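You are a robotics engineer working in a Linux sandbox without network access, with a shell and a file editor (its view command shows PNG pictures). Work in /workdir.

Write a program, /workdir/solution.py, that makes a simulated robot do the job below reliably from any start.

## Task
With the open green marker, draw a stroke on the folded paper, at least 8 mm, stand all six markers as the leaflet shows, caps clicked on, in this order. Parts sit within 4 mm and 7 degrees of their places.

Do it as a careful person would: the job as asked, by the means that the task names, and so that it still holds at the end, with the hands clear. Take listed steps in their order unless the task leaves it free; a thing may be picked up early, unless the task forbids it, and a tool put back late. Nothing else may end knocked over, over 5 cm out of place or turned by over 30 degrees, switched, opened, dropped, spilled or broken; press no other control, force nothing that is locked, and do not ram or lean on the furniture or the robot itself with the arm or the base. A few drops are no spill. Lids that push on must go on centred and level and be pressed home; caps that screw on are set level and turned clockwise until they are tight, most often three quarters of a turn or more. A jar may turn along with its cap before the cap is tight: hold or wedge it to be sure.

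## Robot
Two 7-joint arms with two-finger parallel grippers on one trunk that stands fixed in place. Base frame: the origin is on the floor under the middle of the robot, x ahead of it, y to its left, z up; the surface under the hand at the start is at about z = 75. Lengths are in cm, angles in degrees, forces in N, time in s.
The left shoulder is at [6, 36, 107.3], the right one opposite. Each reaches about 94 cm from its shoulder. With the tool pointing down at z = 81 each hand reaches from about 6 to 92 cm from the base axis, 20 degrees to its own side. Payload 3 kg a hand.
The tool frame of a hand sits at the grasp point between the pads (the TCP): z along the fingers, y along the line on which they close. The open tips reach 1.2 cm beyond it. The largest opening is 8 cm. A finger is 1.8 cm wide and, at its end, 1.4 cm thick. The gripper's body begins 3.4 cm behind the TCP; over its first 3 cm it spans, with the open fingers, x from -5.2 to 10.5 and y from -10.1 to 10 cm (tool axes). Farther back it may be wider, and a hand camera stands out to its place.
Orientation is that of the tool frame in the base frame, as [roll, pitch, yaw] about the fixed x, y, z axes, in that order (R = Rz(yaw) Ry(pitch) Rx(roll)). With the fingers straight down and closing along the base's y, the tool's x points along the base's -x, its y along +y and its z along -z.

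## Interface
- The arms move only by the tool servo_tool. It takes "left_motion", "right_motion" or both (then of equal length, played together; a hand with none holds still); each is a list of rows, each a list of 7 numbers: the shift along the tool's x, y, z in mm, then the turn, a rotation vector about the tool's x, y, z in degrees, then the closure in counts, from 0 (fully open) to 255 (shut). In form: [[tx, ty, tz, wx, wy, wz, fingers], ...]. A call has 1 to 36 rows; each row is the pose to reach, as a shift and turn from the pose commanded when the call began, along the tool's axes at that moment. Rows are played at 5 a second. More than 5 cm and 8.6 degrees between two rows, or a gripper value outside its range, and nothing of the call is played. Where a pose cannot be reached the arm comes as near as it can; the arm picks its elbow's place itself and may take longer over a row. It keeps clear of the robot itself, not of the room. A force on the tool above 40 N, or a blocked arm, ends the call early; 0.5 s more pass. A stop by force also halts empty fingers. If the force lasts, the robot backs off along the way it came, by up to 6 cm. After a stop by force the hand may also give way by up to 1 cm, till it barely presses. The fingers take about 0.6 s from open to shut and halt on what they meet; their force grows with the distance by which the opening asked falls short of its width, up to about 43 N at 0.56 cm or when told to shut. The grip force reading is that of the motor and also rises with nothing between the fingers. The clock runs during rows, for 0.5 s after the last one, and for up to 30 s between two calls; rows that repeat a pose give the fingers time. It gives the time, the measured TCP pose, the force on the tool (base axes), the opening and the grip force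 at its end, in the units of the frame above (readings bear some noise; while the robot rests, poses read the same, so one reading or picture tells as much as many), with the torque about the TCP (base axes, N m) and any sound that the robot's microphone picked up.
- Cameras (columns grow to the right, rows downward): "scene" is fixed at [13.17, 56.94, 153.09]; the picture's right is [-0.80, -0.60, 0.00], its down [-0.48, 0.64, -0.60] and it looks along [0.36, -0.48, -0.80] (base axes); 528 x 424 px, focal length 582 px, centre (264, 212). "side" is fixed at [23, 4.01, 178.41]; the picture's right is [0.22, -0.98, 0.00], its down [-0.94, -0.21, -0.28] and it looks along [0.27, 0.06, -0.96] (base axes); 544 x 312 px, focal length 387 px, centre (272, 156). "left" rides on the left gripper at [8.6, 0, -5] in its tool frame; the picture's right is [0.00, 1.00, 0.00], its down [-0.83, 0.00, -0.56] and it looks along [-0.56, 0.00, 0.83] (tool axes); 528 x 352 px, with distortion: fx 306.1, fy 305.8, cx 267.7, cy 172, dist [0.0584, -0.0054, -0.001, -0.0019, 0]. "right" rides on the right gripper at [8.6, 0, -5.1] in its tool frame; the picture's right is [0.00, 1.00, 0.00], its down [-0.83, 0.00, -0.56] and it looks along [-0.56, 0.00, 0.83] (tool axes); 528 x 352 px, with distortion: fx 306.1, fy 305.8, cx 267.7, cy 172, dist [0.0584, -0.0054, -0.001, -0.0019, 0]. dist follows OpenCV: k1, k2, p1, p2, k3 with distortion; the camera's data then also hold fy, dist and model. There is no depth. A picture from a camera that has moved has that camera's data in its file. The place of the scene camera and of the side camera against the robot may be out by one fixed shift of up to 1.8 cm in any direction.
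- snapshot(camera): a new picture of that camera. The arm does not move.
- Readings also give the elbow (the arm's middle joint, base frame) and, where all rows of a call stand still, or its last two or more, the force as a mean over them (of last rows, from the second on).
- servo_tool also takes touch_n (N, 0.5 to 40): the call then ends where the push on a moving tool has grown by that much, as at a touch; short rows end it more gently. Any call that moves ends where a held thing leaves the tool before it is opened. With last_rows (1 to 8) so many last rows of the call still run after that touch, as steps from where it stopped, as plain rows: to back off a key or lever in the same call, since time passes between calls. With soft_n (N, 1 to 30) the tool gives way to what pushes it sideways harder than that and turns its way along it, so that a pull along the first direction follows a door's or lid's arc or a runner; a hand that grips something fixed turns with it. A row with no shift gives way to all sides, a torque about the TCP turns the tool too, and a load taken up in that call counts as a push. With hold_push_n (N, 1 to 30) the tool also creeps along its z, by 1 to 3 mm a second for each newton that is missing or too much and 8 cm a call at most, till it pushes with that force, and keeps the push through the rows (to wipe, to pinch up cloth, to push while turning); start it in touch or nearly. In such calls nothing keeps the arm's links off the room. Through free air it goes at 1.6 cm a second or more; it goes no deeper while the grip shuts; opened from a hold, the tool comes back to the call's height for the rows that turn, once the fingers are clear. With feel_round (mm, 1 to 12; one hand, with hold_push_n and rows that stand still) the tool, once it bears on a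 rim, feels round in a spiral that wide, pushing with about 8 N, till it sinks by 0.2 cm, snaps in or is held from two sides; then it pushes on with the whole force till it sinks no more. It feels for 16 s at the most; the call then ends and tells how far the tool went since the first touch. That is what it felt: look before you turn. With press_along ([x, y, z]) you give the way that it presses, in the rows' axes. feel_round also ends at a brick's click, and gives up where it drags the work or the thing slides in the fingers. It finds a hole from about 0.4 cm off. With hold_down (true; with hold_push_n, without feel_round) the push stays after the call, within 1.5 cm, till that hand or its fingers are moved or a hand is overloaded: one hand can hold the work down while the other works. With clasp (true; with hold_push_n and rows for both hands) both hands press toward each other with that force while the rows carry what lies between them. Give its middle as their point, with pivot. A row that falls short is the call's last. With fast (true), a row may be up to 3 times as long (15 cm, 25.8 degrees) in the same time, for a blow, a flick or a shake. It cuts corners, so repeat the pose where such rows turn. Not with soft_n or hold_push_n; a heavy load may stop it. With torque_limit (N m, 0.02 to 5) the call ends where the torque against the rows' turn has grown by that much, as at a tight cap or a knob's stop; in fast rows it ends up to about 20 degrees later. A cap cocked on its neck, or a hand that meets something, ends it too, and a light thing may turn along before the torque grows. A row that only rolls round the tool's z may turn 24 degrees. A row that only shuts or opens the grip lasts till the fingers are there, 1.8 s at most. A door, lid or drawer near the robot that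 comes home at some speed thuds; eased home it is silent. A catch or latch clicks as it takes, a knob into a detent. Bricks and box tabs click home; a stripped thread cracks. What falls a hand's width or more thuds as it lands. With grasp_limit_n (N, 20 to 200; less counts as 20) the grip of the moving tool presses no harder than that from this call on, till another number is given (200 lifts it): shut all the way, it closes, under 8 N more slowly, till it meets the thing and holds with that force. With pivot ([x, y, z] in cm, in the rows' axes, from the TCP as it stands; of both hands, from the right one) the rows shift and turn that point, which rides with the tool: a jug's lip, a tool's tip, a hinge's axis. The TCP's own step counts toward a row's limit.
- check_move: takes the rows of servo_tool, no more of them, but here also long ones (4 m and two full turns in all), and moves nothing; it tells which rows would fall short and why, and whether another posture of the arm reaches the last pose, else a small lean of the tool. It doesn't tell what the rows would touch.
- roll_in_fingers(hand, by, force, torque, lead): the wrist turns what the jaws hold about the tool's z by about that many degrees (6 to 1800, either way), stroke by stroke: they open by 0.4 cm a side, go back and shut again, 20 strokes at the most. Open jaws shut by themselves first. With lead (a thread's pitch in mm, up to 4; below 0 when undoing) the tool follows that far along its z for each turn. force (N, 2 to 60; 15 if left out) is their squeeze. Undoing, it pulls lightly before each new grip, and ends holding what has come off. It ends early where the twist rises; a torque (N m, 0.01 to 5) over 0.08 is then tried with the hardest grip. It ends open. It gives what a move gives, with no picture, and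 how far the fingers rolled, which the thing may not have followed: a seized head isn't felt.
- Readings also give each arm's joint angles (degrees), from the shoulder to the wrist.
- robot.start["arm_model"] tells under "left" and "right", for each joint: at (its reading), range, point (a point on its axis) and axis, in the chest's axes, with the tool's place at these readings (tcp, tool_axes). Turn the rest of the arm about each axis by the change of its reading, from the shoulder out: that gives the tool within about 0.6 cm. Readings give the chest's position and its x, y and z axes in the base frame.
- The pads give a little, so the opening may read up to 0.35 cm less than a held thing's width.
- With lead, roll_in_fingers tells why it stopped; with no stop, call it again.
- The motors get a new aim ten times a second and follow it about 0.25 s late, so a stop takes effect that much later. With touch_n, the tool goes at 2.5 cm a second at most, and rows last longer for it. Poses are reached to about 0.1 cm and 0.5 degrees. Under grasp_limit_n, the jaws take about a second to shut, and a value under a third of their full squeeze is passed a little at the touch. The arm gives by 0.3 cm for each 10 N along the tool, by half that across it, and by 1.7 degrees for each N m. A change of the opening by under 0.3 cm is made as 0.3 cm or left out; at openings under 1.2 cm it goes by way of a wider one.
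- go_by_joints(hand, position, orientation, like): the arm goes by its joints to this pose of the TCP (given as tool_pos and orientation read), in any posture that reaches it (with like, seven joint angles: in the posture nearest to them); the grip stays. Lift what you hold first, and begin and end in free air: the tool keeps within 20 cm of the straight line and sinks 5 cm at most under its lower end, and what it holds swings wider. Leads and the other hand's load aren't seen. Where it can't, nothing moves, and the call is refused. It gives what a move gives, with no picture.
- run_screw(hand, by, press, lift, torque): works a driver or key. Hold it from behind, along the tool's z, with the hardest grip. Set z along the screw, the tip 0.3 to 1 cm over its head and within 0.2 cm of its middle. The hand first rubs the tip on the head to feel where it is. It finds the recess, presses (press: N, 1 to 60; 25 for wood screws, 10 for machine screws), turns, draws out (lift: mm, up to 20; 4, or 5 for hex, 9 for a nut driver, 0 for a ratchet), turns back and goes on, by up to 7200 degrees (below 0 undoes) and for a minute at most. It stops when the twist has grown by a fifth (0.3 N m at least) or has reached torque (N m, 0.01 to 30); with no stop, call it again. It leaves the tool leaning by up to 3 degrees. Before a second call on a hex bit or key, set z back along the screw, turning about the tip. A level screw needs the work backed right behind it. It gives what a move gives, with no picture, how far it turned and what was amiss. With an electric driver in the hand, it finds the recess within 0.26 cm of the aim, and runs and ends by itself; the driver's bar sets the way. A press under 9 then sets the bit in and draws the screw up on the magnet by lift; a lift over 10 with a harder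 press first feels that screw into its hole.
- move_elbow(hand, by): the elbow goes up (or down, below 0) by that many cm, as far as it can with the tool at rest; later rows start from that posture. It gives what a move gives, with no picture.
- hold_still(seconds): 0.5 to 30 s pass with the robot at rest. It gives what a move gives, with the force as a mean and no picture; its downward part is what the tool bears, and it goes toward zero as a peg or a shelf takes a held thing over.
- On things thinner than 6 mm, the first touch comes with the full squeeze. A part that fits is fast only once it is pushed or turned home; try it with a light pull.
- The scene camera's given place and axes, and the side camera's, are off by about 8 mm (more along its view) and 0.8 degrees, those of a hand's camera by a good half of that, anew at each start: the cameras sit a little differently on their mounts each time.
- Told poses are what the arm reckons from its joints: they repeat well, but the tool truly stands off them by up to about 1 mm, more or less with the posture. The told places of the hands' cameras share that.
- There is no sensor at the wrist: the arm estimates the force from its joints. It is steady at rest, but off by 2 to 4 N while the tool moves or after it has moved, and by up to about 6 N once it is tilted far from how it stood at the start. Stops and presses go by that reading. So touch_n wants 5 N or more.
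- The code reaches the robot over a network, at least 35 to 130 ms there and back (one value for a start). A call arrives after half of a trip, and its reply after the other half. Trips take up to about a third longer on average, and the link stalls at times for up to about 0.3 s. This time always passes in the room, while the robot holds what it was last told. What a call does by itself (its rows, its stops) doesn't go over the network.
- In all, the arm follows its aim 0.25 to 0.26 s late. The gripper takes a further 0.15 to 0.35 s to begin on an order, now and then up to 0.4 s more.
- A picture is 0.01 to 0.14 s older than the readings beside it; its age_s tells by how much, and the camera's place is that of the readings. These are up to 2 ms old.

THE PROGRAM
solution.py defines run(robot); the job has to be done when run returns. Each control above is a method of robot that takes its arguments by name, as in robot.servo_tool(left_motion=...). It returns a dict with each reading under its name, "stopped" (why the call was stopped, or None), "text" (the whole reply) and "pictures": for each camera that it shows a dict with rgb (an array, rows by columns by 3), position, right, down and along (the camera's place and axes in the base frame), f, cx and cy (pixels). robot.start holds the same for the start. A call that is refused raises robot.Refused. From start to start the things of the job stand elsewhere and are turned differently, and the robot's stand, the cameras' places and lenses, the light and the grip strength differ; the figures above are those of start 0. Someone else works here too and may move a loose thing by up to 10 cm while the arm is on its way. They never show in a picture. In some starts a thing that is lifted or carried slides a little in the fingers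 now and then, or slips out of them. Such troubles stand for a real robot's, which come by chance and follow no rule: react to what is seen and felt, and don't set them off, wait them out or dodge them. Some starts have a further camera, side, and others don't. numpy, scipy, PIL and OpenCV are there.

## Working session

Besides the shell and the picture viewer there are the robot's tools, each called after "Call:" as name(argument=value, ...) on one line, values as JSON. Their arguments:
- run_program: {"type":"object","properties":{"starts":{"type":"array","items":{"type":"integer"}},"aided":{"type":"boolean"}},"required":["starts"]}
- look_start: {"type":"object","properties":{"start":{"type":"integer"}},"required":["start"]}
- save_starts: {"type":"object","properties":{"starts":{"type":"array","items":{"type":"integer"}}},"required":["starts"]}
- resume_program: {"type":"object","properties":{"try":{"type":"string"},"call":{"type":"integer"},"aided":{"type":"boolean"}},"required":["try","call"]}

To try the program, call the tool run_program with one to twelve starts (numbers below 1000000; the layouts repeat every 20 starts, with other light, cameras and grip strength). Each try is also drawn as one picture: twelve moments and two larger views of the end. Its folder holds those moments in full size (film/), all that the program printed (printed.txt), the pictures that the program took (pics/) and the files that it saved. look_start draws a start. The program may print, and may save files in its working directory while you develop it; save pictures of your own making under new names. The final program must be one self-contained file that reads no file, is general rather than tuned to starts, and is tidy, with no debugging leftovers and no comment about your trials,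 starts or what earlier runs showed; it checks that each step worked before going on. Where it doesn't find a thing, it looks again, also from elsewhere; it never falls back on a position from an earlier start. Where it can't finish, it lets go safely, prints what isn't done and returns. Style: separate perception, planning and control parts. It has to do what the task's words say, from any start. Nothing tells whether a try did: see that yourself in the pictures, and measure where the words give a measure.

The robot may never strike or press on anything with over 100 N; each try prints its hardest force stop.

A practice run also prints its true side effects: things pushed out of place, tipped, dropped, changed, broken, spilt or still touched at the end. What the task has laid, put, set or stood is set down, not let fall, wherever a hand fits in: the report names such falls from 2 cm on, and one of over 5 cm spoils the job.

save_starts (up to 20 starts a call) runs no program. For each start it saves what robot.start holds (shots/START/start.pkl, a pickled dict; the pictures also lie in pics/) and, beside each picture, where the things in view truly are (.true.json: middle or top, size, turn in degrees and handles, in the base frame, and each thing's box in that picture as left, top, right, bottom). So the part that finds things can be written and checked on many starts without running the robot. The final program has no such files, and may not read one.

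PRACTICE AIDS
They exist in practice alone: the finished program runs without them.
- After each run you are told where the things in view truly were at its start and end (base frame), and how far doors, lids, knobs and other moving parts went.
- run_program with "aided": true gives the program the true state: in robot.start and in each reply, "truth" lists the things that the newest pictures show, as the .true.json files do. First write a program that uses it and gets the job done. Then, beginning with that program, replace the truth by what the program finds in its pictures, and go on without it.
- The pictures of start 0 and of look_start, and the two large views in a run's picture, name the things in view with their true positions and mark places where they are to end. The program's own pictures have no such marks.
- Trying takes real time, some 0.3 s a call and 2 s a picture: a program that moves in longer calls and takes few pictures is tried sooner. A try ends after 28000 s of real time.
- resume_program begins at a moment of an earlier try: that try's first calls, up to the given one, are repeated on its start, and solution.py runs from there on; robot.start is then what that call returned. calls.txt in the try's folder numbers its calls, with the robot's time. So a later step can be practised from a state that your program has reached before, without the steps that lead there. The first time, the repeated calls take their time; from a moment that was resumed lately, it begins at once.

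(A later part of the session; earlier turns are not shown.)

View /tmp/a.png

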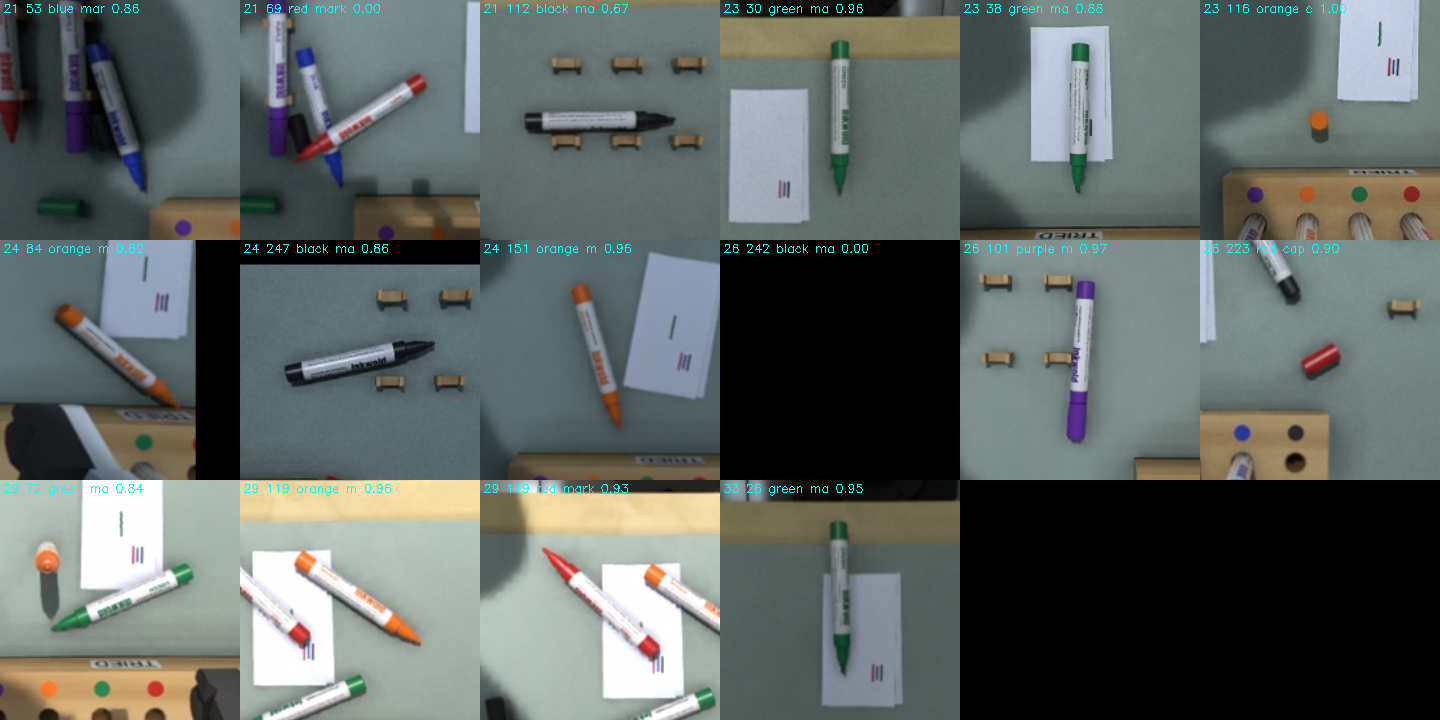

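```bash
cd /workdir && grep -A2 "> take <purple" runs/014_start26/debug.txt | sed -n 5,8p | cut -c1-220; grep -B2 -A2 " \.\. " runs/014_start26/debug.txt | grep -v "as much as was asked" | grep -B2 -A2 "\.\. [a-z_]* [^h]" | cut -c1-240; grep -A3 "> take <purple" runs/014_start21/debug.txt | head -4 | cut -c1-220; grep -h -A14 "FAULT stand" runs/014_*/debug.txt | grep "FAULT\|stand_change" | cut -c1-100;  grep -h "FAULT paper\|is_paper\|stroke_len" runs/014_*/debug.txt | cut -c1-100
```

```text
 428  664.6 p103 > take <purple marker [ 45.32 -17.95  76.75] [0.998, -0.064, 0.008]> right G(<purple marker [-0.2   0.    0.62] [0.996, 0.0, -0.087]> open 2.7 cost 1.0)
 432  673.9 p104 pre purple marker [0.02 0.01 0.03] 0.71
 433  676.5 p104   .. servo_tool stops so far: 1, the hardest at 40 N|stopped in row 10 (right hand): the force on the tool passed its limit at 40 N (the readings are from after the stop); the commanded pose is now the m
--
 428  664.6 p103 > take <purple marker [ 45.32 -17.95  76.75] [0.998, -0.064, 0.008]> right G(<purple marker [-0.2   0.    0.62] [0.996, 0.0, -0.087]> open 2.7 cost 1.0)
 432  673.9 p104 pre purple marker [0.02 0.01 0.03] 0.71
 433  676.5 p104   .. servo_tool stops so far: 1, the hardest at 40 N|stopped in row 10 (right hand): the force on the tool passed its limit at 40 N (the readings are from after the stop); the commanded pose is now the measured one
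 433  676.5 p104 SETBACK take the fingers met something beside the purple marker
 434  678.1 p104   .. servo_tool stops so far: 1, the hardest at 40 N
 435  679.7 p104   .. servo_tool stops so far: 1, the hardest at 40 N
 435  679.7 p104 > stand_marker purple
 435  679.7 p104 > find purple marker
 436  684.5 p104   .. go_by_joints stops so far: 1, the hardest at 40 N
 437  685.6 p104   .. hold_still stops so far: 1, the hardest at 40 N
 439  687.7 p105   .. go_by_joints stops so far: 1, the hardest at 40 N
 440  688.8 p105   .. hold_still stops so far: 1, the hardest at 40 N
 442  690.8 p106   .. go_by_joints stops so far: 1, the hardest at 40 N
 443  691.9 p106   .. hold_still stops so far: 1, the hardest at 40 N
 444  691.9 p107     fit_loose 0.91
 444  691.9 p107 inspect <purple marker [ 45.34 -17.95  76.99] [0.998, -0.066, 0.015]> -> <purple marker [ 45.32 -17.94  76.74] [0.998, -0.065, 0.011]> err [0.02 0.06 0.04] tilt 89.4/90 yaw -4/177.0
 444  691.9 p107 > take <purple marker [ 45.32 -17.94  76.74] [0.998, -0.065, 0.011]> right G(<purple marker [-0.2  -0.    0.62] [0.996, 0.0, -0.087]> open 2.7 cost 1.0)
 445  695.1 p107   .. servo_tool stops so far: 1, the hardest at 40 N
 446  700.0 p107   .. go_by_joints stops so far: 1, the hardest at 40 N
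 447  701.1 p107   .. hold_still stops so far: 1, the hardest at 40 N
 448  701.1 p108 pre purple marker [ 0.03 -0.01  0.03] 0.75
 449  703.8 p108 SETBACK take the fingers met something beside the purple marker
 450  705.4 p108   .. servo_tool stops so far: 1, the hardest at 40 N
 451  707.4 p108   .. servo_tool stops so far: 1, the hardest at 40 N
 451  707.4 p108 > stand_marker purple
 451  707.4 p108 > find purple marker
 452  712.1 p108   .. go_by_joints stops so far: 1, the hardest at 40 N
 453  713.2 p108   .. hold_still stops so far: 1, the hardest at 40 N
 455  715.3 p109   .. go_by_joints stops so far: 1, the hardest at 40 N
 456  716.4 p109   .. hold_still stops so far: 1, the hardest at 40 N
 458  718.4 p110   .. go_by_joints stops so far: 1, the hardest at 40 N
 459  719.5 p110   .. hold_still stops so far: 1, the hardest at 40 N
 460  719.5 p111     fit_loose 0.90
 460  719.5 p111 inspect <purple marker [ 45.39 -18.02  77.19] [0.998, -0.067, 0.019]> -> <purple marker [ 45.32 -17.96  76.69] [0.998, -0.065, 0.011]> err [ 0.02  0.04 -0.01] tilt 89.4/90 yaw -4/177.0
 460  719.5 p111 > take <purple marker [ 45.32 -17.96  76.69] [0.998, -0.065, 0.011]> right G(<purple marker [-0.2   0.    0.68] [0.996, -0.0, -0.087]> open 2.7 cost 1.0)
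 461  722.9 p111   .. servo_tool stops so far: 1, the hardest at 40 N
 462  727.8 p111   .. go_by_joints stops so far: 1, the hardest at 40 N
 463  728.9 p111   .. hold_still stops so far: 1, the hardest at 40 N
 464  728.9 p112 pre purple marker [-0.07 -0.01  0.02] 0.71
 465  731.5 p112 SETBACK take the fingers met something beside the purple marker
 466  733.1 p112   .. servo_tool stops so far: 1, the hardest at 40 N
 467  735.3 p112   .. servo_tool stops so far: 1, the hardest at 40 N
 467  735.3 p112 > stand_marker black
 467  735.3 p112 > find black marker
 468  739.5 p112   .. go_by_joints stops so far: 1, the hardest at 40 N
 469  741.8 p112   .. go_by_joints stops so far: 1, the hardest at 40 N
 470  742.8 p112   .. hold_still stops so far: 1, the hardest at 40 N
 472  745.7 p113   .. go_by_joints stops so far: 1, the hardest at 40 N
 473  746.8 p113   .. hold_still stops so far: 1, the hardest at 40 N
 475  750.2 p114   .. go_by_joints stops so far: 1, the hardest at 40 N
 476  751.3 p114   .. hold_still stops so far: 1, the hardest at 40 N
 478  754.0 p115   .. go_by_joints stops so far: 1, the hardest at 40 N
 479  755.1 p115   .. hold_still stops so far: 1, the hardest at 40 N
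 481  757.7 p116   .. go_by_joints stops so far: 1, the hardest at 40 N
 482  758.8 p116   .. hold_still stops so far: 1, the hardest at 40 N
 484  762.6 p117   .. go_by_joints stops so far: 1, the hardest at 40 N
 485  764.2 p117   .. go_by_joints stops so far: 1, the hardest at 40 N
 486  765.9 p117   .. go_by_joints stops so far: 1, the hardest at 40 N
 487  767.5 p117   .. servo_tool stops so far: 1, the hardest at 40 N
 488  768.6 p117   .. hold_still stops so far: 1, the hardest at 40 N
 490  770.3 p118   .. servo_tool stops so far: 1, the hardest at 40 N
 491  774.4 p118   .. go_by_joints stops so far: 1, the hardest at 40 N
 492  776.7 p118   .. go_by_joints stops so far: 1, the hardest at 40 N
 493  779.5 p118   .. servo_tool stops so far: 1, the hardest at 40 N
 494  780.5 p118   .. hold_still stops so far: 1, the hardest at 40 N
 495  780.5 p119     fit_loose 0.21
 495  780.5 p119 inspect <black marker [63.17  6.95 77.41] [-0.154, 0.988, -0.024]> -> None None
 496  782.8 p119   .. servo_tool stops so far: 1, the hardest at 40 N
 497  786.5 p119   .. go_by_joints stops so far: 1, the hardest at 40 N
 498  787.6 p119   .. hold_still stops so far: 1, the hardest at 40 N
 500  792.5 p120   .. go_by_joints stops so far: 1, the hardest at 40 N
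 501  794.2 p120   .. go_by_joints stops so far: 1, the hardest at 40 N
 502  796.1 p120   .. go_by_joints stops so far: 1, the hardest at 40 N
 503  797.2 p120   .. hold_still stops so far: 1, the hardest at 40 N
 505  799.6 p121   .. go_by_joints stops so far: 1, the hardest at 40 N
 506  801.9 p121   .. go_by_joints stops so far: 1, the hardest at 40 N
 507  803.0 p121   .. hold_still stops so far: 1, the hardest at 40 N
 509  806.4 p122   .. go_by_joints stops so far: 1, the hardest at 40 N
 510  809.3 p122   .. go_by_joints stops so far: 1, the hardest at 40 N
 511  810.4 p122   .. hold_still stops so far: 1, the hardest at 40 N
 513  813.7 p123   .. go_by_joints stops so far: 1, the hardest at 40 N
 514  814.8 p123   .. hold_still stops so far: 1, the hardest at 40 N
 516  818.5 p124   .. go_by_joints stops so far: 1, the hardest at 40 N
 517  819.6 p124   .. hold_still stops so far: 1, the hardest at 40 N
 518  819.6 p125 SETBACK find the black marker was not found
 518  819.6 p125 > stand_marker black
 518  819.6 p125 > find black marker
 519  823.8 p125   .. go_by_joints stops so far: 1, the hardest at 40 N
 520  826.1 p125   .. go_by_joints stops so far: 1, the hardest at 40 N
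 521  827.2 p125   .. hold_still stops so far: 1, the hardest at 40 N
 523  829.2 p126   .. go_by_joints stops so far: 1, the hardest at 40 N
 524  830.3 p126   .. hold_still stops so far: 1, the hardest at 40 N
 526  833.1 p127   .. go_by_joints stops so far: 1, the hardest at 40 N
 527  834.2 p127   .. hold_still stops so far: 1, the hardest at 40 N
 529  837.5 p128   .. go_by_joints stops so far: 1, the hardest at 40 N
 530  838.6 p128   .. hold_still stops so far: 1, the hardest at 40 N
 532  842.2 p129   .. go_by_joints stops so far: 1, the hardest at 40 N
 533  843.2 p129   .. go_by_joints stops so far: 1, the hardest at 40 N
 534  844.3 p129   .. hold_still stops so far: 1, the hardest at 40 N
 536  846.6 p130   .. go_by_joints stops so far: 1, the hardest at 40 N
 537  847.7 p130   .. hold_still stops so far: 1, the hardest at 40 N
 538  847.7 p131     fit_loose 0.26
 538  847.7 p131 inspect <black marker [59.57 45.32 77.22] [-0.304, 0.953, -0.002]> -> None None
 539  849.9 p131   .. go_by_joints stops so far: 1, the hardest at 40 N
 540  850.9 p131   .. hold_still stops so far: 1, the hardest at 40 N
 542  854.7 p132   .. go_by_joints stops so far: 1, the hardest at 40 N
 543  855.8 p132   .. hold_still stops so far: 1, the hardest at 40 N
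 545  860.8 p133   .. go_by_joints stops so far: 1, the hardest at 40 N
 546  862.5 p133   .. go_by_joints stops so far: 1, the hardest at 40 N
 547  865.1 p133   .. go_by_joints stops so far: 1, the hardest at 40 N
 548  866.2 p133   .. hold_still stops so far: 1, the hardest at 40 N
 550  869.0 p134   .. go_by_joints stops so far: 1, the hardest at 40 N
 551  871.4 p134   .. go_by_joints stops so far: 1, the hardest at 40 N
 552  872.5 p134   .. hold_still stops so far: 1, the hardest at 40 N
 554  875.7 p135   .. go_by_joints stops so far: 1, the hardest at 40 N
 555  877.9 p135   .. go_by_joints stops so far: 1, the hardest at 40 N
 556  879.0 p135   .. hold_still stops so far: 1, the hardest at 40 N
 558  881.6 p136   .. go_by_joints stops so far: 1, the hardest at 40 N
 559  882.6 p136   .. hold_still stops so far: 1, the hardest at 40 N
 561  886.4 p137   .. go_by_joints stops so far: 1, the hardest at 40 N
 562  887.5 p137   .. hold_still stops so far: 1, the hardest at 40 N
 563  887.5 p138 SETBACK find the black marker was not found
 563  887.5 p138 > stand_marker black
 563  887.5 p138 > find black marker
 564  891.0 p138   .. go_by_joints stops so far: 1, the hardest at 40 N
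 565  893.9 p138   .. go_by_joints stops so far: 1, the hardest at 40 N
 566  895.0 p138   .. hold_still stops so far: 1, the hardest at 40 N
 568  897.3 p139   .. go_by_joints stops so far: 1, the hardest at 40 N
 569  898.4 p139   .. hold_still stops so far: 1, the hardest at 40 N
 571  901.0 p140   .. go_by_joints stops so far: 1, the hardest at 40 N
 572  902.1 p140   .. hold_still stops so far: 1, the hardest at 40 N
 574  905.5 p141   .. go_by_joints stops so far: 1, the hardest at 40 N
 575  906.6 p141   .. hold_still stops so far: 1, the hardest at 40 N
 577  909.3 p142   .. go_by_joints stops so far: 1, the hardest at 40 N
 578  911.5 p142   .. servo_tool stops so far: 1, the hardest at 40 N
 579  912.6 p142   .. hold_still stops so far: 1, the hardest at 40 N
 580  912.6 p143     fit_loose 0.19
 580  912.6 p143 inspect <black marker [50.4  14.2  77.21] [-0.904, -0.428, -0.002]> -> None None
 581  914.9 p143   .. servo_tool stops so far: 1, the hardest at 40 N
 582  917.4 p143   .. go_by_joints stops so far: 1, the hardest at 40 N
 583  918.5 p143   .. hold_still stops so far: 1, the hardest at 40 N
 585  921.9 p144   .. go_by_joints stops so far: 1, the hardest at 40 N
 586  923.0 p144   .. hold_still stops so far: 1, the hardest at 40 N
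 588  926.9 p145   .. go_by_joints stops so far: 1, the hardest at 40 N
 589  928.0 p145   .. hold_still stops so far: 1, the hardest at 40 N
 591  933.1 p146   .. go_by_joints stops so far: 1, the hardest at 40 N
 592  935.6 p146   .. go_by_joints stops so far: 1, the hardest at 40 N
 593  938.1 p146   .. go_by_joints stops so far: 1, the hardest at 40 N
 594  939.2 p146   .. hold_still stops so far: 1, the hardest at 40 N
 596  941.7 p147   .. go_by_joints stops so far: 1, the hardest at 40 N
 597  944.6 p147   .. go_by_joints stops so far: 1, the hardest at 40 N
 598  945.7 p147   .. hold_still stops so far: 1, the hardest at 40 N
 600  949.5 p148   .. go_by_joints stops so far: 1, the hardest at 40 N
 601  951.7 p148   .. go_by_joints stops so far: 1, the hardest at 40 N
 602  952.8 p148   .. hold_still stops so far: 1, the hardest at 40 N
 604  955.2 p149   .. go_by_joints stops so far: 1, the hardest at 40 N
 605  956.3 p149   .. hold_still stops so far: 1, the hardest at 40 N
 607  960.0 p150   .. go_by_joints stops so far: 1, the hardest at 40 N
 608  961.0 p150   .. hold_still stops so far: 1, the hardest at 40 N
 609  961.0 p151 SETBACK find the black marker was not found
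 609  961.0 p151 > stand_marker black
 609  961.0 p151 > find black marker
 610  965.1 p151   .. go_by_joints stops so far: 1, the hardest at 40 N
 611  967.4 p151   .. go_by_joints stops so far: 1, the hardest at 40 N
 612  968.5 p151   .. hold_still stops so far: 1, the hardest at 40 N
 614  970.7 p152   .. go_by_joints stops so far: 1, the hardest at 40 N
 615  971.8 p152   .. hold_still stops so far: 1, the hardest at 40 N
 617  974.4 p153   .. go_by_joints stops so far: 1, the hardest at 40 N
 618  975.5 p153   .. hold_still stops so far: 1, the hardest at 40 N
 620  979.1 p154   .. go_by_joints stops so far: 1, the hardest at 40 N
 621  980.2 p154   .. hold_still stops so far: 1, the hardest at 40 N
 623  983.5 p155   .. go_by_joints stops so far: 1, the hardest at 40 N
 624  985.7 p155   .. servo_tool stops so far: 1, the hardest at 40 N
 625  986.8 p155   .. hold_still stops so far: 1, the hardest at 40 N
 626  986.8 p156     fit_loose 0.17
 626  986.8 p156 inspect <black marker [50.79 14.27 77.23] [-0.908, -0.42, -0.001]> -> None None
 627  989.1 p156   .. servo_tool stops so far: 1, the hardest at 40 N
 628  991.8 p156   .. go_by_joints stops so far: 1, the hardest at 40 N
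 629  992.9 p156   .. hold_still stops so far: 1, the hardest at 40 N
 631  995.4 p157   .. go_by_joints stops so far: 1, the hardest at 40 N
 632  996.5 p157   .. hold_still stops so far: 1, the hardest at 40 N
 634 1000.4 p158   .. go_by_joints stops so far: 1, the hardest at 40 N
 635 1001.5 p158   .. hold_still stops so far: 1, the hardest at 40 N
 637 1006.4 p159   .. go_by_joints stops so far: 1, the hardest at 40 N
 638 1008.1 p159   .. go_by_joints stops so far: 1, the hardest at 40 N
 639 1010.7 p159   .. go_by_joints stops so far: 1, the hardest at 40 N
 640 1011.8 p159   .. hold_still stops so far: 1, the hardest at 40 N
 642 1014.8 p160   .. go_by_joints stops so far: 1, the hardest at 40 N
 643 1017.1 p160   .. go_by_joints stops so far: 1, the hardest at 40 N
 644 1018.1 p160   .. hold_still stops so far: 1, the hardest at 40 N
 646 1021.7 p161   .. go_by_joints stops so far: 1, the hardest at 40 N
 647 1022.8 p161   .. hold_still stops so far: 1, the hardest at 40 N
 649 1026.6 p162   .. go_by_joints stops so far: 1, the hardest at 40 N
 650 1028.5 p162   .. go_by_joints stops so far: 1, the hardest at 40 N
 651 1029.6 p162   .. hold_still stops so far: 1, the hardest at 40 N
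 652 1029.6 p163     fit_loose 0.19
 652 1029.6 p163 inspect <black marker [67.25 39.52 77.17] [-0.991, 0.137, -0.0]> -> None None
 653 1033.3 p163   .. go_by_joints stops so far: 1, the hardest at 40 N
 654 1036.2 p163   .. go_by_joints stops so far: 1, the hardest at 40 N
 655 1037.3 p163   .. hold_still stops so far: 1, the hardest at 40 N
 657 1039.7 p164   .. go_by_joints stops so far: 1, the hardest at 40 N
 658 1040.8 p164   .. hold_still stops so far: 1, the hardest at 40 N
 660 1044.5 p165   .. go_by_joints stops so far: 1, the hardest at 40 N
< truncated lines 208-504 >
...14 pressed True [-0.04 -0.03  0.12] [-1.9 -1.1  3.2]
 882 1398.7 p214   .. servo_tool stops so far: 2, the hardest at 40 N
 883 1399.8 p214   .. hold_still stops so far: 2, the hardest at 40 N
 884 1402.4 p214   .. servo_tool stops so far: 2, the hardest at 40 N
 885 1404.2 p214   .. servo_tool stops so far: 2, the hardest at 40 N
 886 1405.3 p214   .. hold_still stops so far: 2, the hardest at 40 N
 887 1405.3 p215     fit_standing 0.84
 887 1405.3 p215 standing True <blue marker [58.54  7.75 84.42] [-0.004, 0.002, 1.0]> (58.60 7.80 84.00)
 887 1405.3 p215 > put_cap red
 887 1405.3 p215 > find red cap
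 888 1408.5 p215   .. go_by_joints stops so far: 2, the hardest at 40 N
 889 1411.5 p215   .. go_by_joints stops so far: 2, the hardest at 40 N
 890 1413.3 p215   .. go_by_joints stops so far: 2, the hardest at 40 N
 891 1414.4 p215   .. hold_still stops so far: 2, the hardest at 40 N
 893 1419.0 p216   .. go_by_joints stops so far: 2, the hardest at 40 N
 894 1420.9 p216   .. go_by_joints stops so far: 2, the hardest at 40 N
 895 1422.0 p216   .. hold_still stops so far: 2, the hardest at 40 N
 897 1426.5 p217   .. go_by_joints stops so far: 2, the hardest at 40 N
 898 1428.4 p217   .. servo_tool stops so far: 2, the hardest at 40 N
 899 1429.5 p217   .. hold_still stops so far: 2, the hardest at 40 N
 900 1429.5 p218     fit_loose 0.92
 901 1433.0 p218   .. servo_tool stops so far: 2, the hardest at 40 N
 902 1435.3 p218   .. go_by_joints stops so far: 2, the hardest at 40 N
 903 1436.8 p218   .. go_by_joints stops so far: 2, the hardest at 40 N
 904 1439.1 p218   .. servo_tool stops so far: 2, the hardest at 40 N
 905 1440.2 p218   .. hold_still stops so far: 2, the hardest at 40 N
 907 1442.3 p219   .. servo_tool stops so far: 2, the hardest at 40 N
 908 1448.5 p219   .. go_by_joints stops so far: 2, the hardest at 40 N
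 909 1449.9 p219   .. servo_tool stops so far: 2, the hardest at 40 N
 910 1451.0 p219   .. hold_still stops so far: 2, the hardest at 40 N
 911 1451.0 p220     hollowness 0.00
 911 1451.0 p220     hollowness 0.00
--
 911 1451.0 p220 inspect <red cap [57.8  20.86 76.64] [0.373, 0.928, 0.003]> -> <red cap [57.83 20.8  76.78] [-0.368, -0.93, 0.004]> err [ 0.03 -0.    0.08] tilt 89.8/90 yaw -112/68.0
 911 1451.0 p220 > take <red cap [57.83 20.8  76.78] [-0.368, -0.93, 0.004]> left G(<red cap [-0.05  0.    0.58] [0.996, 0.0, -0.087]> open 3.3 cost 0.2)
 912 1454.5 p220   .. servo_tool stops so far: 2, the hardest at 40 N
 913 1456.1 p220   .. servo_tool stops so far: 2, the hardest at 40 N
 914 1461.9 p220   .. go_by_joints stops so far: 2, the hardest at 40 N
 915 1463.0 p220   .. hold_still stops so far: 2, the hardest at 40 N
 916 1463.0 p221 pre red cap [-0.01 -0.03  0.01] 0.82
 917 1465.9 p221   .. servo_tool stops so far: 2, the hardest at 40 N
 918 1467.5 p221   .. servo_tool stops so far: 2, the hardest at 40 N
 919 1468.6 p221   .. hold_still stops so far: 2, the hardest at 40 N
 919 1468.6 p221 gripped <red cap [-0.03 -0.    0.54] [0.996, -0.0, -0.091]> 1.53
 920 1470.6 p221   .. servo_tool stops so far: 2, the hardest at 40 N
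 921 1471.7 p221   .. hold_still stops so far: 2, the hardest at 40 N
 922 1471.7 p222     fit_held 0.92
 922 1471.7 p222   own <red cap [-0.08  0.    0.53] [0.996, -0.001, -0.09]> 0.04 False
 922 1471.7 p222 hold red cap [-0.03 -0.    0.54] lean 5.2 side -0.0 w 1.53 err [ 0.02 -0.06 -0.02] tilt 89.7/90 yaw -112/69.0
 922 1471.7 p222 > bring left
 923 1474.1 p222   .. go_by_joints stops so far: 2, the hardest at 40 N
 924 1476.4 p222   .. go_by_joints stops so far: 2, the hardest at 40 N
 924 1476.4 p222 FAULT drop <red cap [ 53.14  10.74 102.97] [-0.546, 0.812, 0.206]>
 925 1479.0 p222   .. servo_tool heard: thud|stops so far: 2, the hardest at 40 N
 926 1480.6 p222   .. servo_tool stops so far: 2, the hardest at 40 N
 926 1480.6 p222 SETBACK bring fault
 927 1482.2 p222   .. hold_still stops so far: 2, the hardest at 40 N
 928 1483.8 p222   .. servo_tool stops so far: 2, the hardest at 40 N
 928 1483.8 p222 > put_cap red
 928 1483.8 p222 > find red cap
 929 1486.5 p222   .. go_by_joints stops so far: 2, the hardest at 40 N
 930 1487.5 p222   .. hold_still stops so far: 2, the hardest at 40 N
 932 1490.5 p223   .. go_by_joints stops so far: 2, the hardest at 40 N
 933 1491.5 p223   .. hold_still stops so far: 2, the hardest at 40 N
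 935 1493.5 p224   .. go_by_joints stops so far: 2, the hardest at 40 N
 936 1494.5 p224   .. hold_still stops so far: 2, the hardest at 40 N
 937 1494.5 p225     fit_loose 0.94
 938 1497.5 p225   .. go_by_joints stops so far: 2, the hardest at 40 N
 939 1499.3 p225   .. go_by_joints stops so far: 2, the hardest at 40 N
 940 1500.4 p225   .. go_by_joints stops so far: 2, the hardest at 40 N
 941 1501.8 p225   .. servo_tool stops so far: 2, the hardest at 40 N
 942 1502.9 p225   .. hold_still stops so far: 2, the hardest at 40 N
 944 1504.5 p226   .. servo_tool stops so far: 2, the hardest at 40 N
 945 1506.8 p226   .. go_by_joints stops so far: 2, the hardest at 40 N
 946 1510.9 p226   .. go_by_joints stops so far: 2, the hardest at 40 N
 947 1512.4 p226   .. servo_tool stops so far: 2, the hardest at 40 N
 948 1513.5 p226   .. hold_still stops so far: 2, the hardest at 40 N
 949 1513.5 p227     hollowness 0.00
 949 1513.5 p227     hollowness 0.00
--
 949 1513.5 p227 inspect <red cap [49.8  14.62 76.56] [-0.485, 0.875, 0.0]> -> <red cap [49.87 14.61 76.74] [0.507, -0.862, -0.002]> err [-0.03  0.01  0.04] tilt 90.1/90 yaw -60/-60.0
 949 1513.5 p227 > take <red cap [49.87 14.61 76.74] [0.507, -0.862, -0.002]> left G(<red cap [-0.05  0.    0.62] [0.996, -0.0, -0.087]> open 3.3 cost 0.8)
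 950 1516.3 p227   .. servo_tool stops so far: 2, the hardest at 40 N
 951 1517.7 p227   .. servo_tool stops so far: 2, the hardest at 40 N
 952 1519.8 p227   .. go_by_joints stops so far: 2, the hardest at 40 N
 953 1522.4 p227   .. go_by_joints stops so far: 2, the hardest at 40 N
 954 1523.6 p227   .. go_by_joints stops so far: 2, the hardest at 40 N
 955 1524.7 p227   .. go_by_joints stops so far: 2, the hardest at 40 N
 956 1525.7 p227   .. go_by_joints stops so far: 2, the hardest at 40 N
 957 1528.1 p227   .. servo_tool stops so far: 2, the hardest at 40 N
 958 1529.2 p227   .. hold_still stops so far: 2, the hardest at 40 N
 959 1529.2 p228 pre red cap [ 0.01 -0.04  0.02] 0.93
 960 1532.1 p228   .. servo_tool stops so far: 2, the hardest at 40 N
 961 1533.3 p228   .. servo_tool stops so far: 2, the hardest at 40 N
 962 1534.5 p228   .. servo_tool stops so far: 2, the hardest at 40 N
 963 1535.7 p228   .. servo_tool stops so far: 2, the hardest at 40 N
 964 1537.3 p228   .. servo_tool stops so far: 2, the hardest at 40 N
 965 1538.4 p228   .. hold_still stops so far: 2, the hardest at 40 N
 965 1538.4 p228 gripped <red cap [0.  0.  0.6] [0.996, 0.0, -0.087]> 1.53
 966 1540.3 p228   .. servo_tool stops so far: 2, the hardest at 40 N
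 967 1541.5 p228   .. hold_still stops so far: 2, the hardest at 40 N
 968 1541.5 p229     fit_held 0.83
 968 1541.5 p229   own <red cap [-0.03  0.02  0.59] [0.996, 0.001, -0.087]> 0.03 False
--
 968 1541.5 p229 FAULT stand [-3.11  0.65  0.  ]
 968 1541.5 p229 > bring left
 969 1544.9 p229   .. servo_tool stops so far: 2, the hardest at 40 N
 970 1546.9 p229   .. go_by_joints stops so far: 2, the hardest at 40 N
 971 1550.4 p229   .. go_by_joints stops so far: 2, the hardest at 40 N
 972 1551.5 p229   .. hold_still stops so far: 2, the hardest at 40 N
 973 1551.5 p230     fit_held 0.89
 973 1551.5 p230   own <red cap [-0.04  0.02  0.59] [0.996, 0.0, -0.087]> 0.04 False
 973 1551.5 p230 hold red cap [0.  0.  0.6] lean 5.0 side 0.0 w 1.53 err [ 0.04 -0.06  0.06] tilt 0.4/1 yaw 125/-15.0
 974 1555.0 p230   .. go_by_joints stops so far: 2, the hardest at 40 N
 975 1556.0 p230   .. hold_still stops so far: 2, the hardest at 40 N
 976 1556.0 p231     fit_held 0.74
 976 1556.0 p231   side <red cap [-0.04 -0.    0.6 ] [0.997, 0.0, -0.072]>
--
 976 1556.0 p231     fit_standing 0.10
 976 1556.0 p231 standing False <red marker [55.36  3.96 83.99] [-0.0, 0.004, 1.0]> (58.60 3.30 84.00)
 977 1559.7 p231   .. go_by_joints stops so far: 2, the hardest at 40 N
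 978 1561.8 p231   .. go_by_joints stops so far: 2, the hardest at 40 N
 979 1564.0 p231   .. go_by_joints stops so far: 2, the hardest at 40 N
 979 1564.0 p231 > find_stand right
 980 1567.1 p231   .. go_by_joints stops so far: 2, the hardest at 40 N
 981 1568.2 p231   .. hold_still stops so far: 2, the hardest at 40 N
 983 1570.6 p232   .. go_by_joints stops so far: 2, the hardest at 40 N
 984 1571.7 p232   .. hold_still stops so far: 2, the hardest at 40 N
 986 1574.3 p233   .. go_by_joints stops so far: 2, the hardest at 40 N
 987 1575.4 p233   .. hold_still stops so far: 2, the hardest at 40 N
 988 1575.4 p234     stand_change [-0.02  0.01  0.   -0.01]
 989 1578.4 p234   .. go_by_joints stops so far: 2, the hardest at 40 N
 990 1580.5 p234   .. go_by_joints stops so far: 2, the hardest at 40 N
 991 1582.8 p234   .. go_by_joints stops so far: 2, the hardest at 40 N
 992 1583.9 p234   .. hold_still stops so far: 2, the hardest at 40 N
 993 1583.9 p235     fit_held 0.80
 993 1583.9 p235   own <red cap [0.03 0.01 0.52] [0.997, 0.0, -0.073]> 0.01 False
 993 1583.9 p235 hold red cap [0.02 0.02 0.52] lean 4.1 side -0.0 w 1.53 err [-0.04 -0.06  0.03] tilt 0.3/1 yaw 104/-18.0
 994 1587.5 p235   .. go_by_joints stops so far: 2, the hardest at 40 N
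 995 1588.6 p235   .. hold_still stops so far: 2, the hardest at 40 N
 996 1588.6 p236     fit_held 0.69
 996 1588.6 p236   side <red cap [-0.01  0.02  0.58] [0.996, 0.0, -0.086]>
--
 996 1588.6 p236 standing True <red marker [58.63  3.25 83.96] [0.002, 0.001, 1.0]> (58.60 3.30 84.00)
 996 1588.6 p236     hollowness 1.50
 997 1590.4 p236   .. servo_tool stops so far: 2, the hardest at 40 N
 998 1593.4 p236   .. servo_tool stops so far: 2, the hardest at 40 N
 999 1594.6 p236   .. servo_tool stops so far: 2, the hardest at 40 N
1000 1595.7 p236   .. hold_still stops so far: 2, the hardest at 40 N
1001 1595.7 p237     fit_held 0.82
1001 1595.7 p237   own <red cap [0.04 0.02 0.51] [0.996, -0.0, -0.086]> 0.00 False
1001 1595.7 p237 hold red cap [0.04 0.02 0.52] lean 4.9 side -0.0 w 1.53 err [-0.04  0.    0.07] tilt 0.1/0 yaw 29/-18.0
1002 1600.4 p237   .. servo_tool stops so far: 2, the hardest at 40 N
1002 1600.4 p237 in (0 0 0) 0.01 [-0.04 -0.    0.25] [-1.8  0.  -0.3]
1003 1601.8 p237   .. servo_tool stops so far: 2, the hardest at 40 N
1003 1601.8 p237    F [-1.9  0.2  3.4] [58.11  3.24 90.09]
1004 1603.2 p237   .. servo_tool stops so far: 2, the hardest at 40 N
1004 1603.2 p237    F [-2.1  0.6  9. ] [58.13  3.22 90.07]
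1005 1604.6 p237   .. servo_tool stops so far: 2, the hardest at 40 N
1005 1604.6 p237    F [-1.3 -0.4 12.2] [58.19  3.16 90.05]
1006 1605.9 p237   .. servo_tool stops so far: 2, the hardest at 40 N
1006 1605.9 p237    F [-1.8 -0.1 16.5] [58.27  3.11 90.  ]
1007 1607.3 p237   .. servo_tool heard: snap|stops so far: 2, the hardest at 40 N
1007 1607.3 p237    F [-1.9 -0.2 19.6] [58.22  3.14 89.93]
1008 1608.9 p237   .. servo_tool stops so far: 2, the hardest at 40 N
1008 1608.9 p237    F [-1.2 -0.4  2.9] [58.08  3.24 89.97]
1008 1608.9 p237 pressed True [-0.04 -0.02  0.1 ] [-1.2 -0.4  2.9]
1009 1610.3 p237   .. servo_tool stops so far: 2, the hardest at 40 N
1010 1611.4 p237   .. hold_still stops so far: 2, the hardest at 40 N
1011 1614.0 p237   .. servo_tool stops so far: 2, the hardest at 40 N
1012 1615.6 p237   .. servo_tool stops so far: 2, the hardest at 40 N
1013 1616.7 p237   .. hold_still stops so far: 2, the hardest at 40 N
1014 1616.7 p238     fit_standing 1.00
1014 1616.7 p238 standing True <red marker [58.62  3.23 84.39] [0.003, -0.001, 1.0]> (58.70 3.30 84.00)
1015 1619.8 p238   .. go_by_joints stops so far: 2, the hardest at 40 N
1016 1623.3 p238   .. go_by_joints stops so far: 2, the hardest at 40 N
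1017 1624.4 p238   .. hold_still stops so far: 2, the hardest at 40 N
1018 1624.4 p239     fit_standing 1.00
1018 1624.4 p239 standing True <blue marker [58.6   7.76 84.4 ] [0.001, -0.001, 1.0]> (58.60 7.80 84.00)
1019 1625.6 p239   .. go_by_joints stops so far: 2, the hardest at 40 N
1020 1626.7 p239   .. hold_still stops so far: 2, the hardest at 40 N
1021 1626.7 p240     fit_standing 0.96
1021 1626.7 p240 standing True <red marker [58.65  3.25 84.36] [0.007, 0.002, 1.0]> (58.70 3.30 84.00)
1022 1629.1 p240   .. go_by_joints stops so far: 2, the hardest at 40 N
1023 1631.5 p240   .. go_by_joints stops so far: 2, the hardest at 40 N
1024 1632.6 p240   .. hold_still stops so far: 2, the hardest at 40 N
1025 1632.6 p241     fit_standing 0.87
1025 1632.6 p241 standing True <green marker [58.63 -1.26 84.35] [0.002, -0.001, 1.0]> (58.70 -1.30 84.00)
1026 1633.9 p241   .. go_by_joints stops so far: 2, the hardest at 40 N
1027 1635.0 p241   .. hold_still stops so far: 2, the hardest at 40 N
1028 1635.0 p242     fit_standing 0.96
1028 1635.0 p242 standing True <orange marker [58.56 -5.73 84.35] [-0.008, 0.0, 1.0]> (58.60 -5.70 84.00)
1029 1637.4 p242   .. go_by_joints stops so far: 2, the hardest at 40 N
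1029 1637.4 p242 end real 1619.09
 494  753.7 p123 > take <purple marker [ 42.7  -30.05  77.48] [1.0, -0.01, 0.01]> right G(<purple marker [ 4.23  0.   -0.37] [0.996, 0.0, -0.087]> open 3.3 cost 4.4)
 498  764.9 p124 pre purple marker [ 0.01 -0.01  0.02] 0.89
 503  772.8 p124 SETBACK take the fingers missed the purple marker
 505  776.4 p124 > stand_marker purple
 206  310.2 p51 FAULT stand [-5.34  3.96  0.  ]
 208  316.8 p51 FAULT drop <blue marker [ 40.48 -10.85  86.86] [0.669, 0.359, 0.651]>
 443  705.0 p99 FAULT stand [1.76 2.22 0.  ]
 451  716.9 p101     stand_change None
 465  738.3 p104     stand_change [ 0.02  0.01 -0.    0.03]
 908 1550.6 p227 FAULT stand [ 3.24 -1.36  0.  ]
 916 1562.8 p229     stand_change None
 925 1576.9 p231     stand_change [ 0.    0.03  0.   -0.1 ]
 968 1541.5 p229 FAULT stand [-3.11  0.65  0.  ]
 109  159.0 p28 FAULT stand [-5.68 -3.63  0.  ]
 116  170.3 p30     stand_change None
 128  188.5 p33     stand_change [0.02 0.01 0.   0.02]
 131  195.6 p33 FAULT drop <green marker [58.09  1.76 89.89] [-0.075, -0.003, 0.997]>
  66   87.0 p20 FAULT paper [4.22 3.36 0.  ]
 107  144.7 p31     is_paper True
 116  160.6 p32     stroke_length 2.08
  66   87.2 p19 FAULT paper [5.82 1.29 0.  ]
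 137  197.7 p36     is_paper True
 145  212.6 p37     stroke_length 2.00
  61   84.9 p18 FAULT paper [-1.64 -2.62  0.  ]
  87  120.3 p24     is_paper False
  97  137.6 p27     is_paper True
 107  154.5 p28     stroke_length 2.08
  67   89.8 p20 FAULT paper [7.88 1.32 0.  ]
  93  125.6 p26     is_paper False
 104  145.9 p29     is_paper True
 112  160.6 p30     stroke_length 1.96
  61   85.5 p18 FAULT paper [-7.92  3.67  0.  ]
  87  120.7 p24     is_paper False
  97  138.1 p27     is_paper True
 107  155.1 p28     stroke_length 2.08
  67   87.8 p20 FAULT paper [ 0.79 -2.15  0.  ]
```

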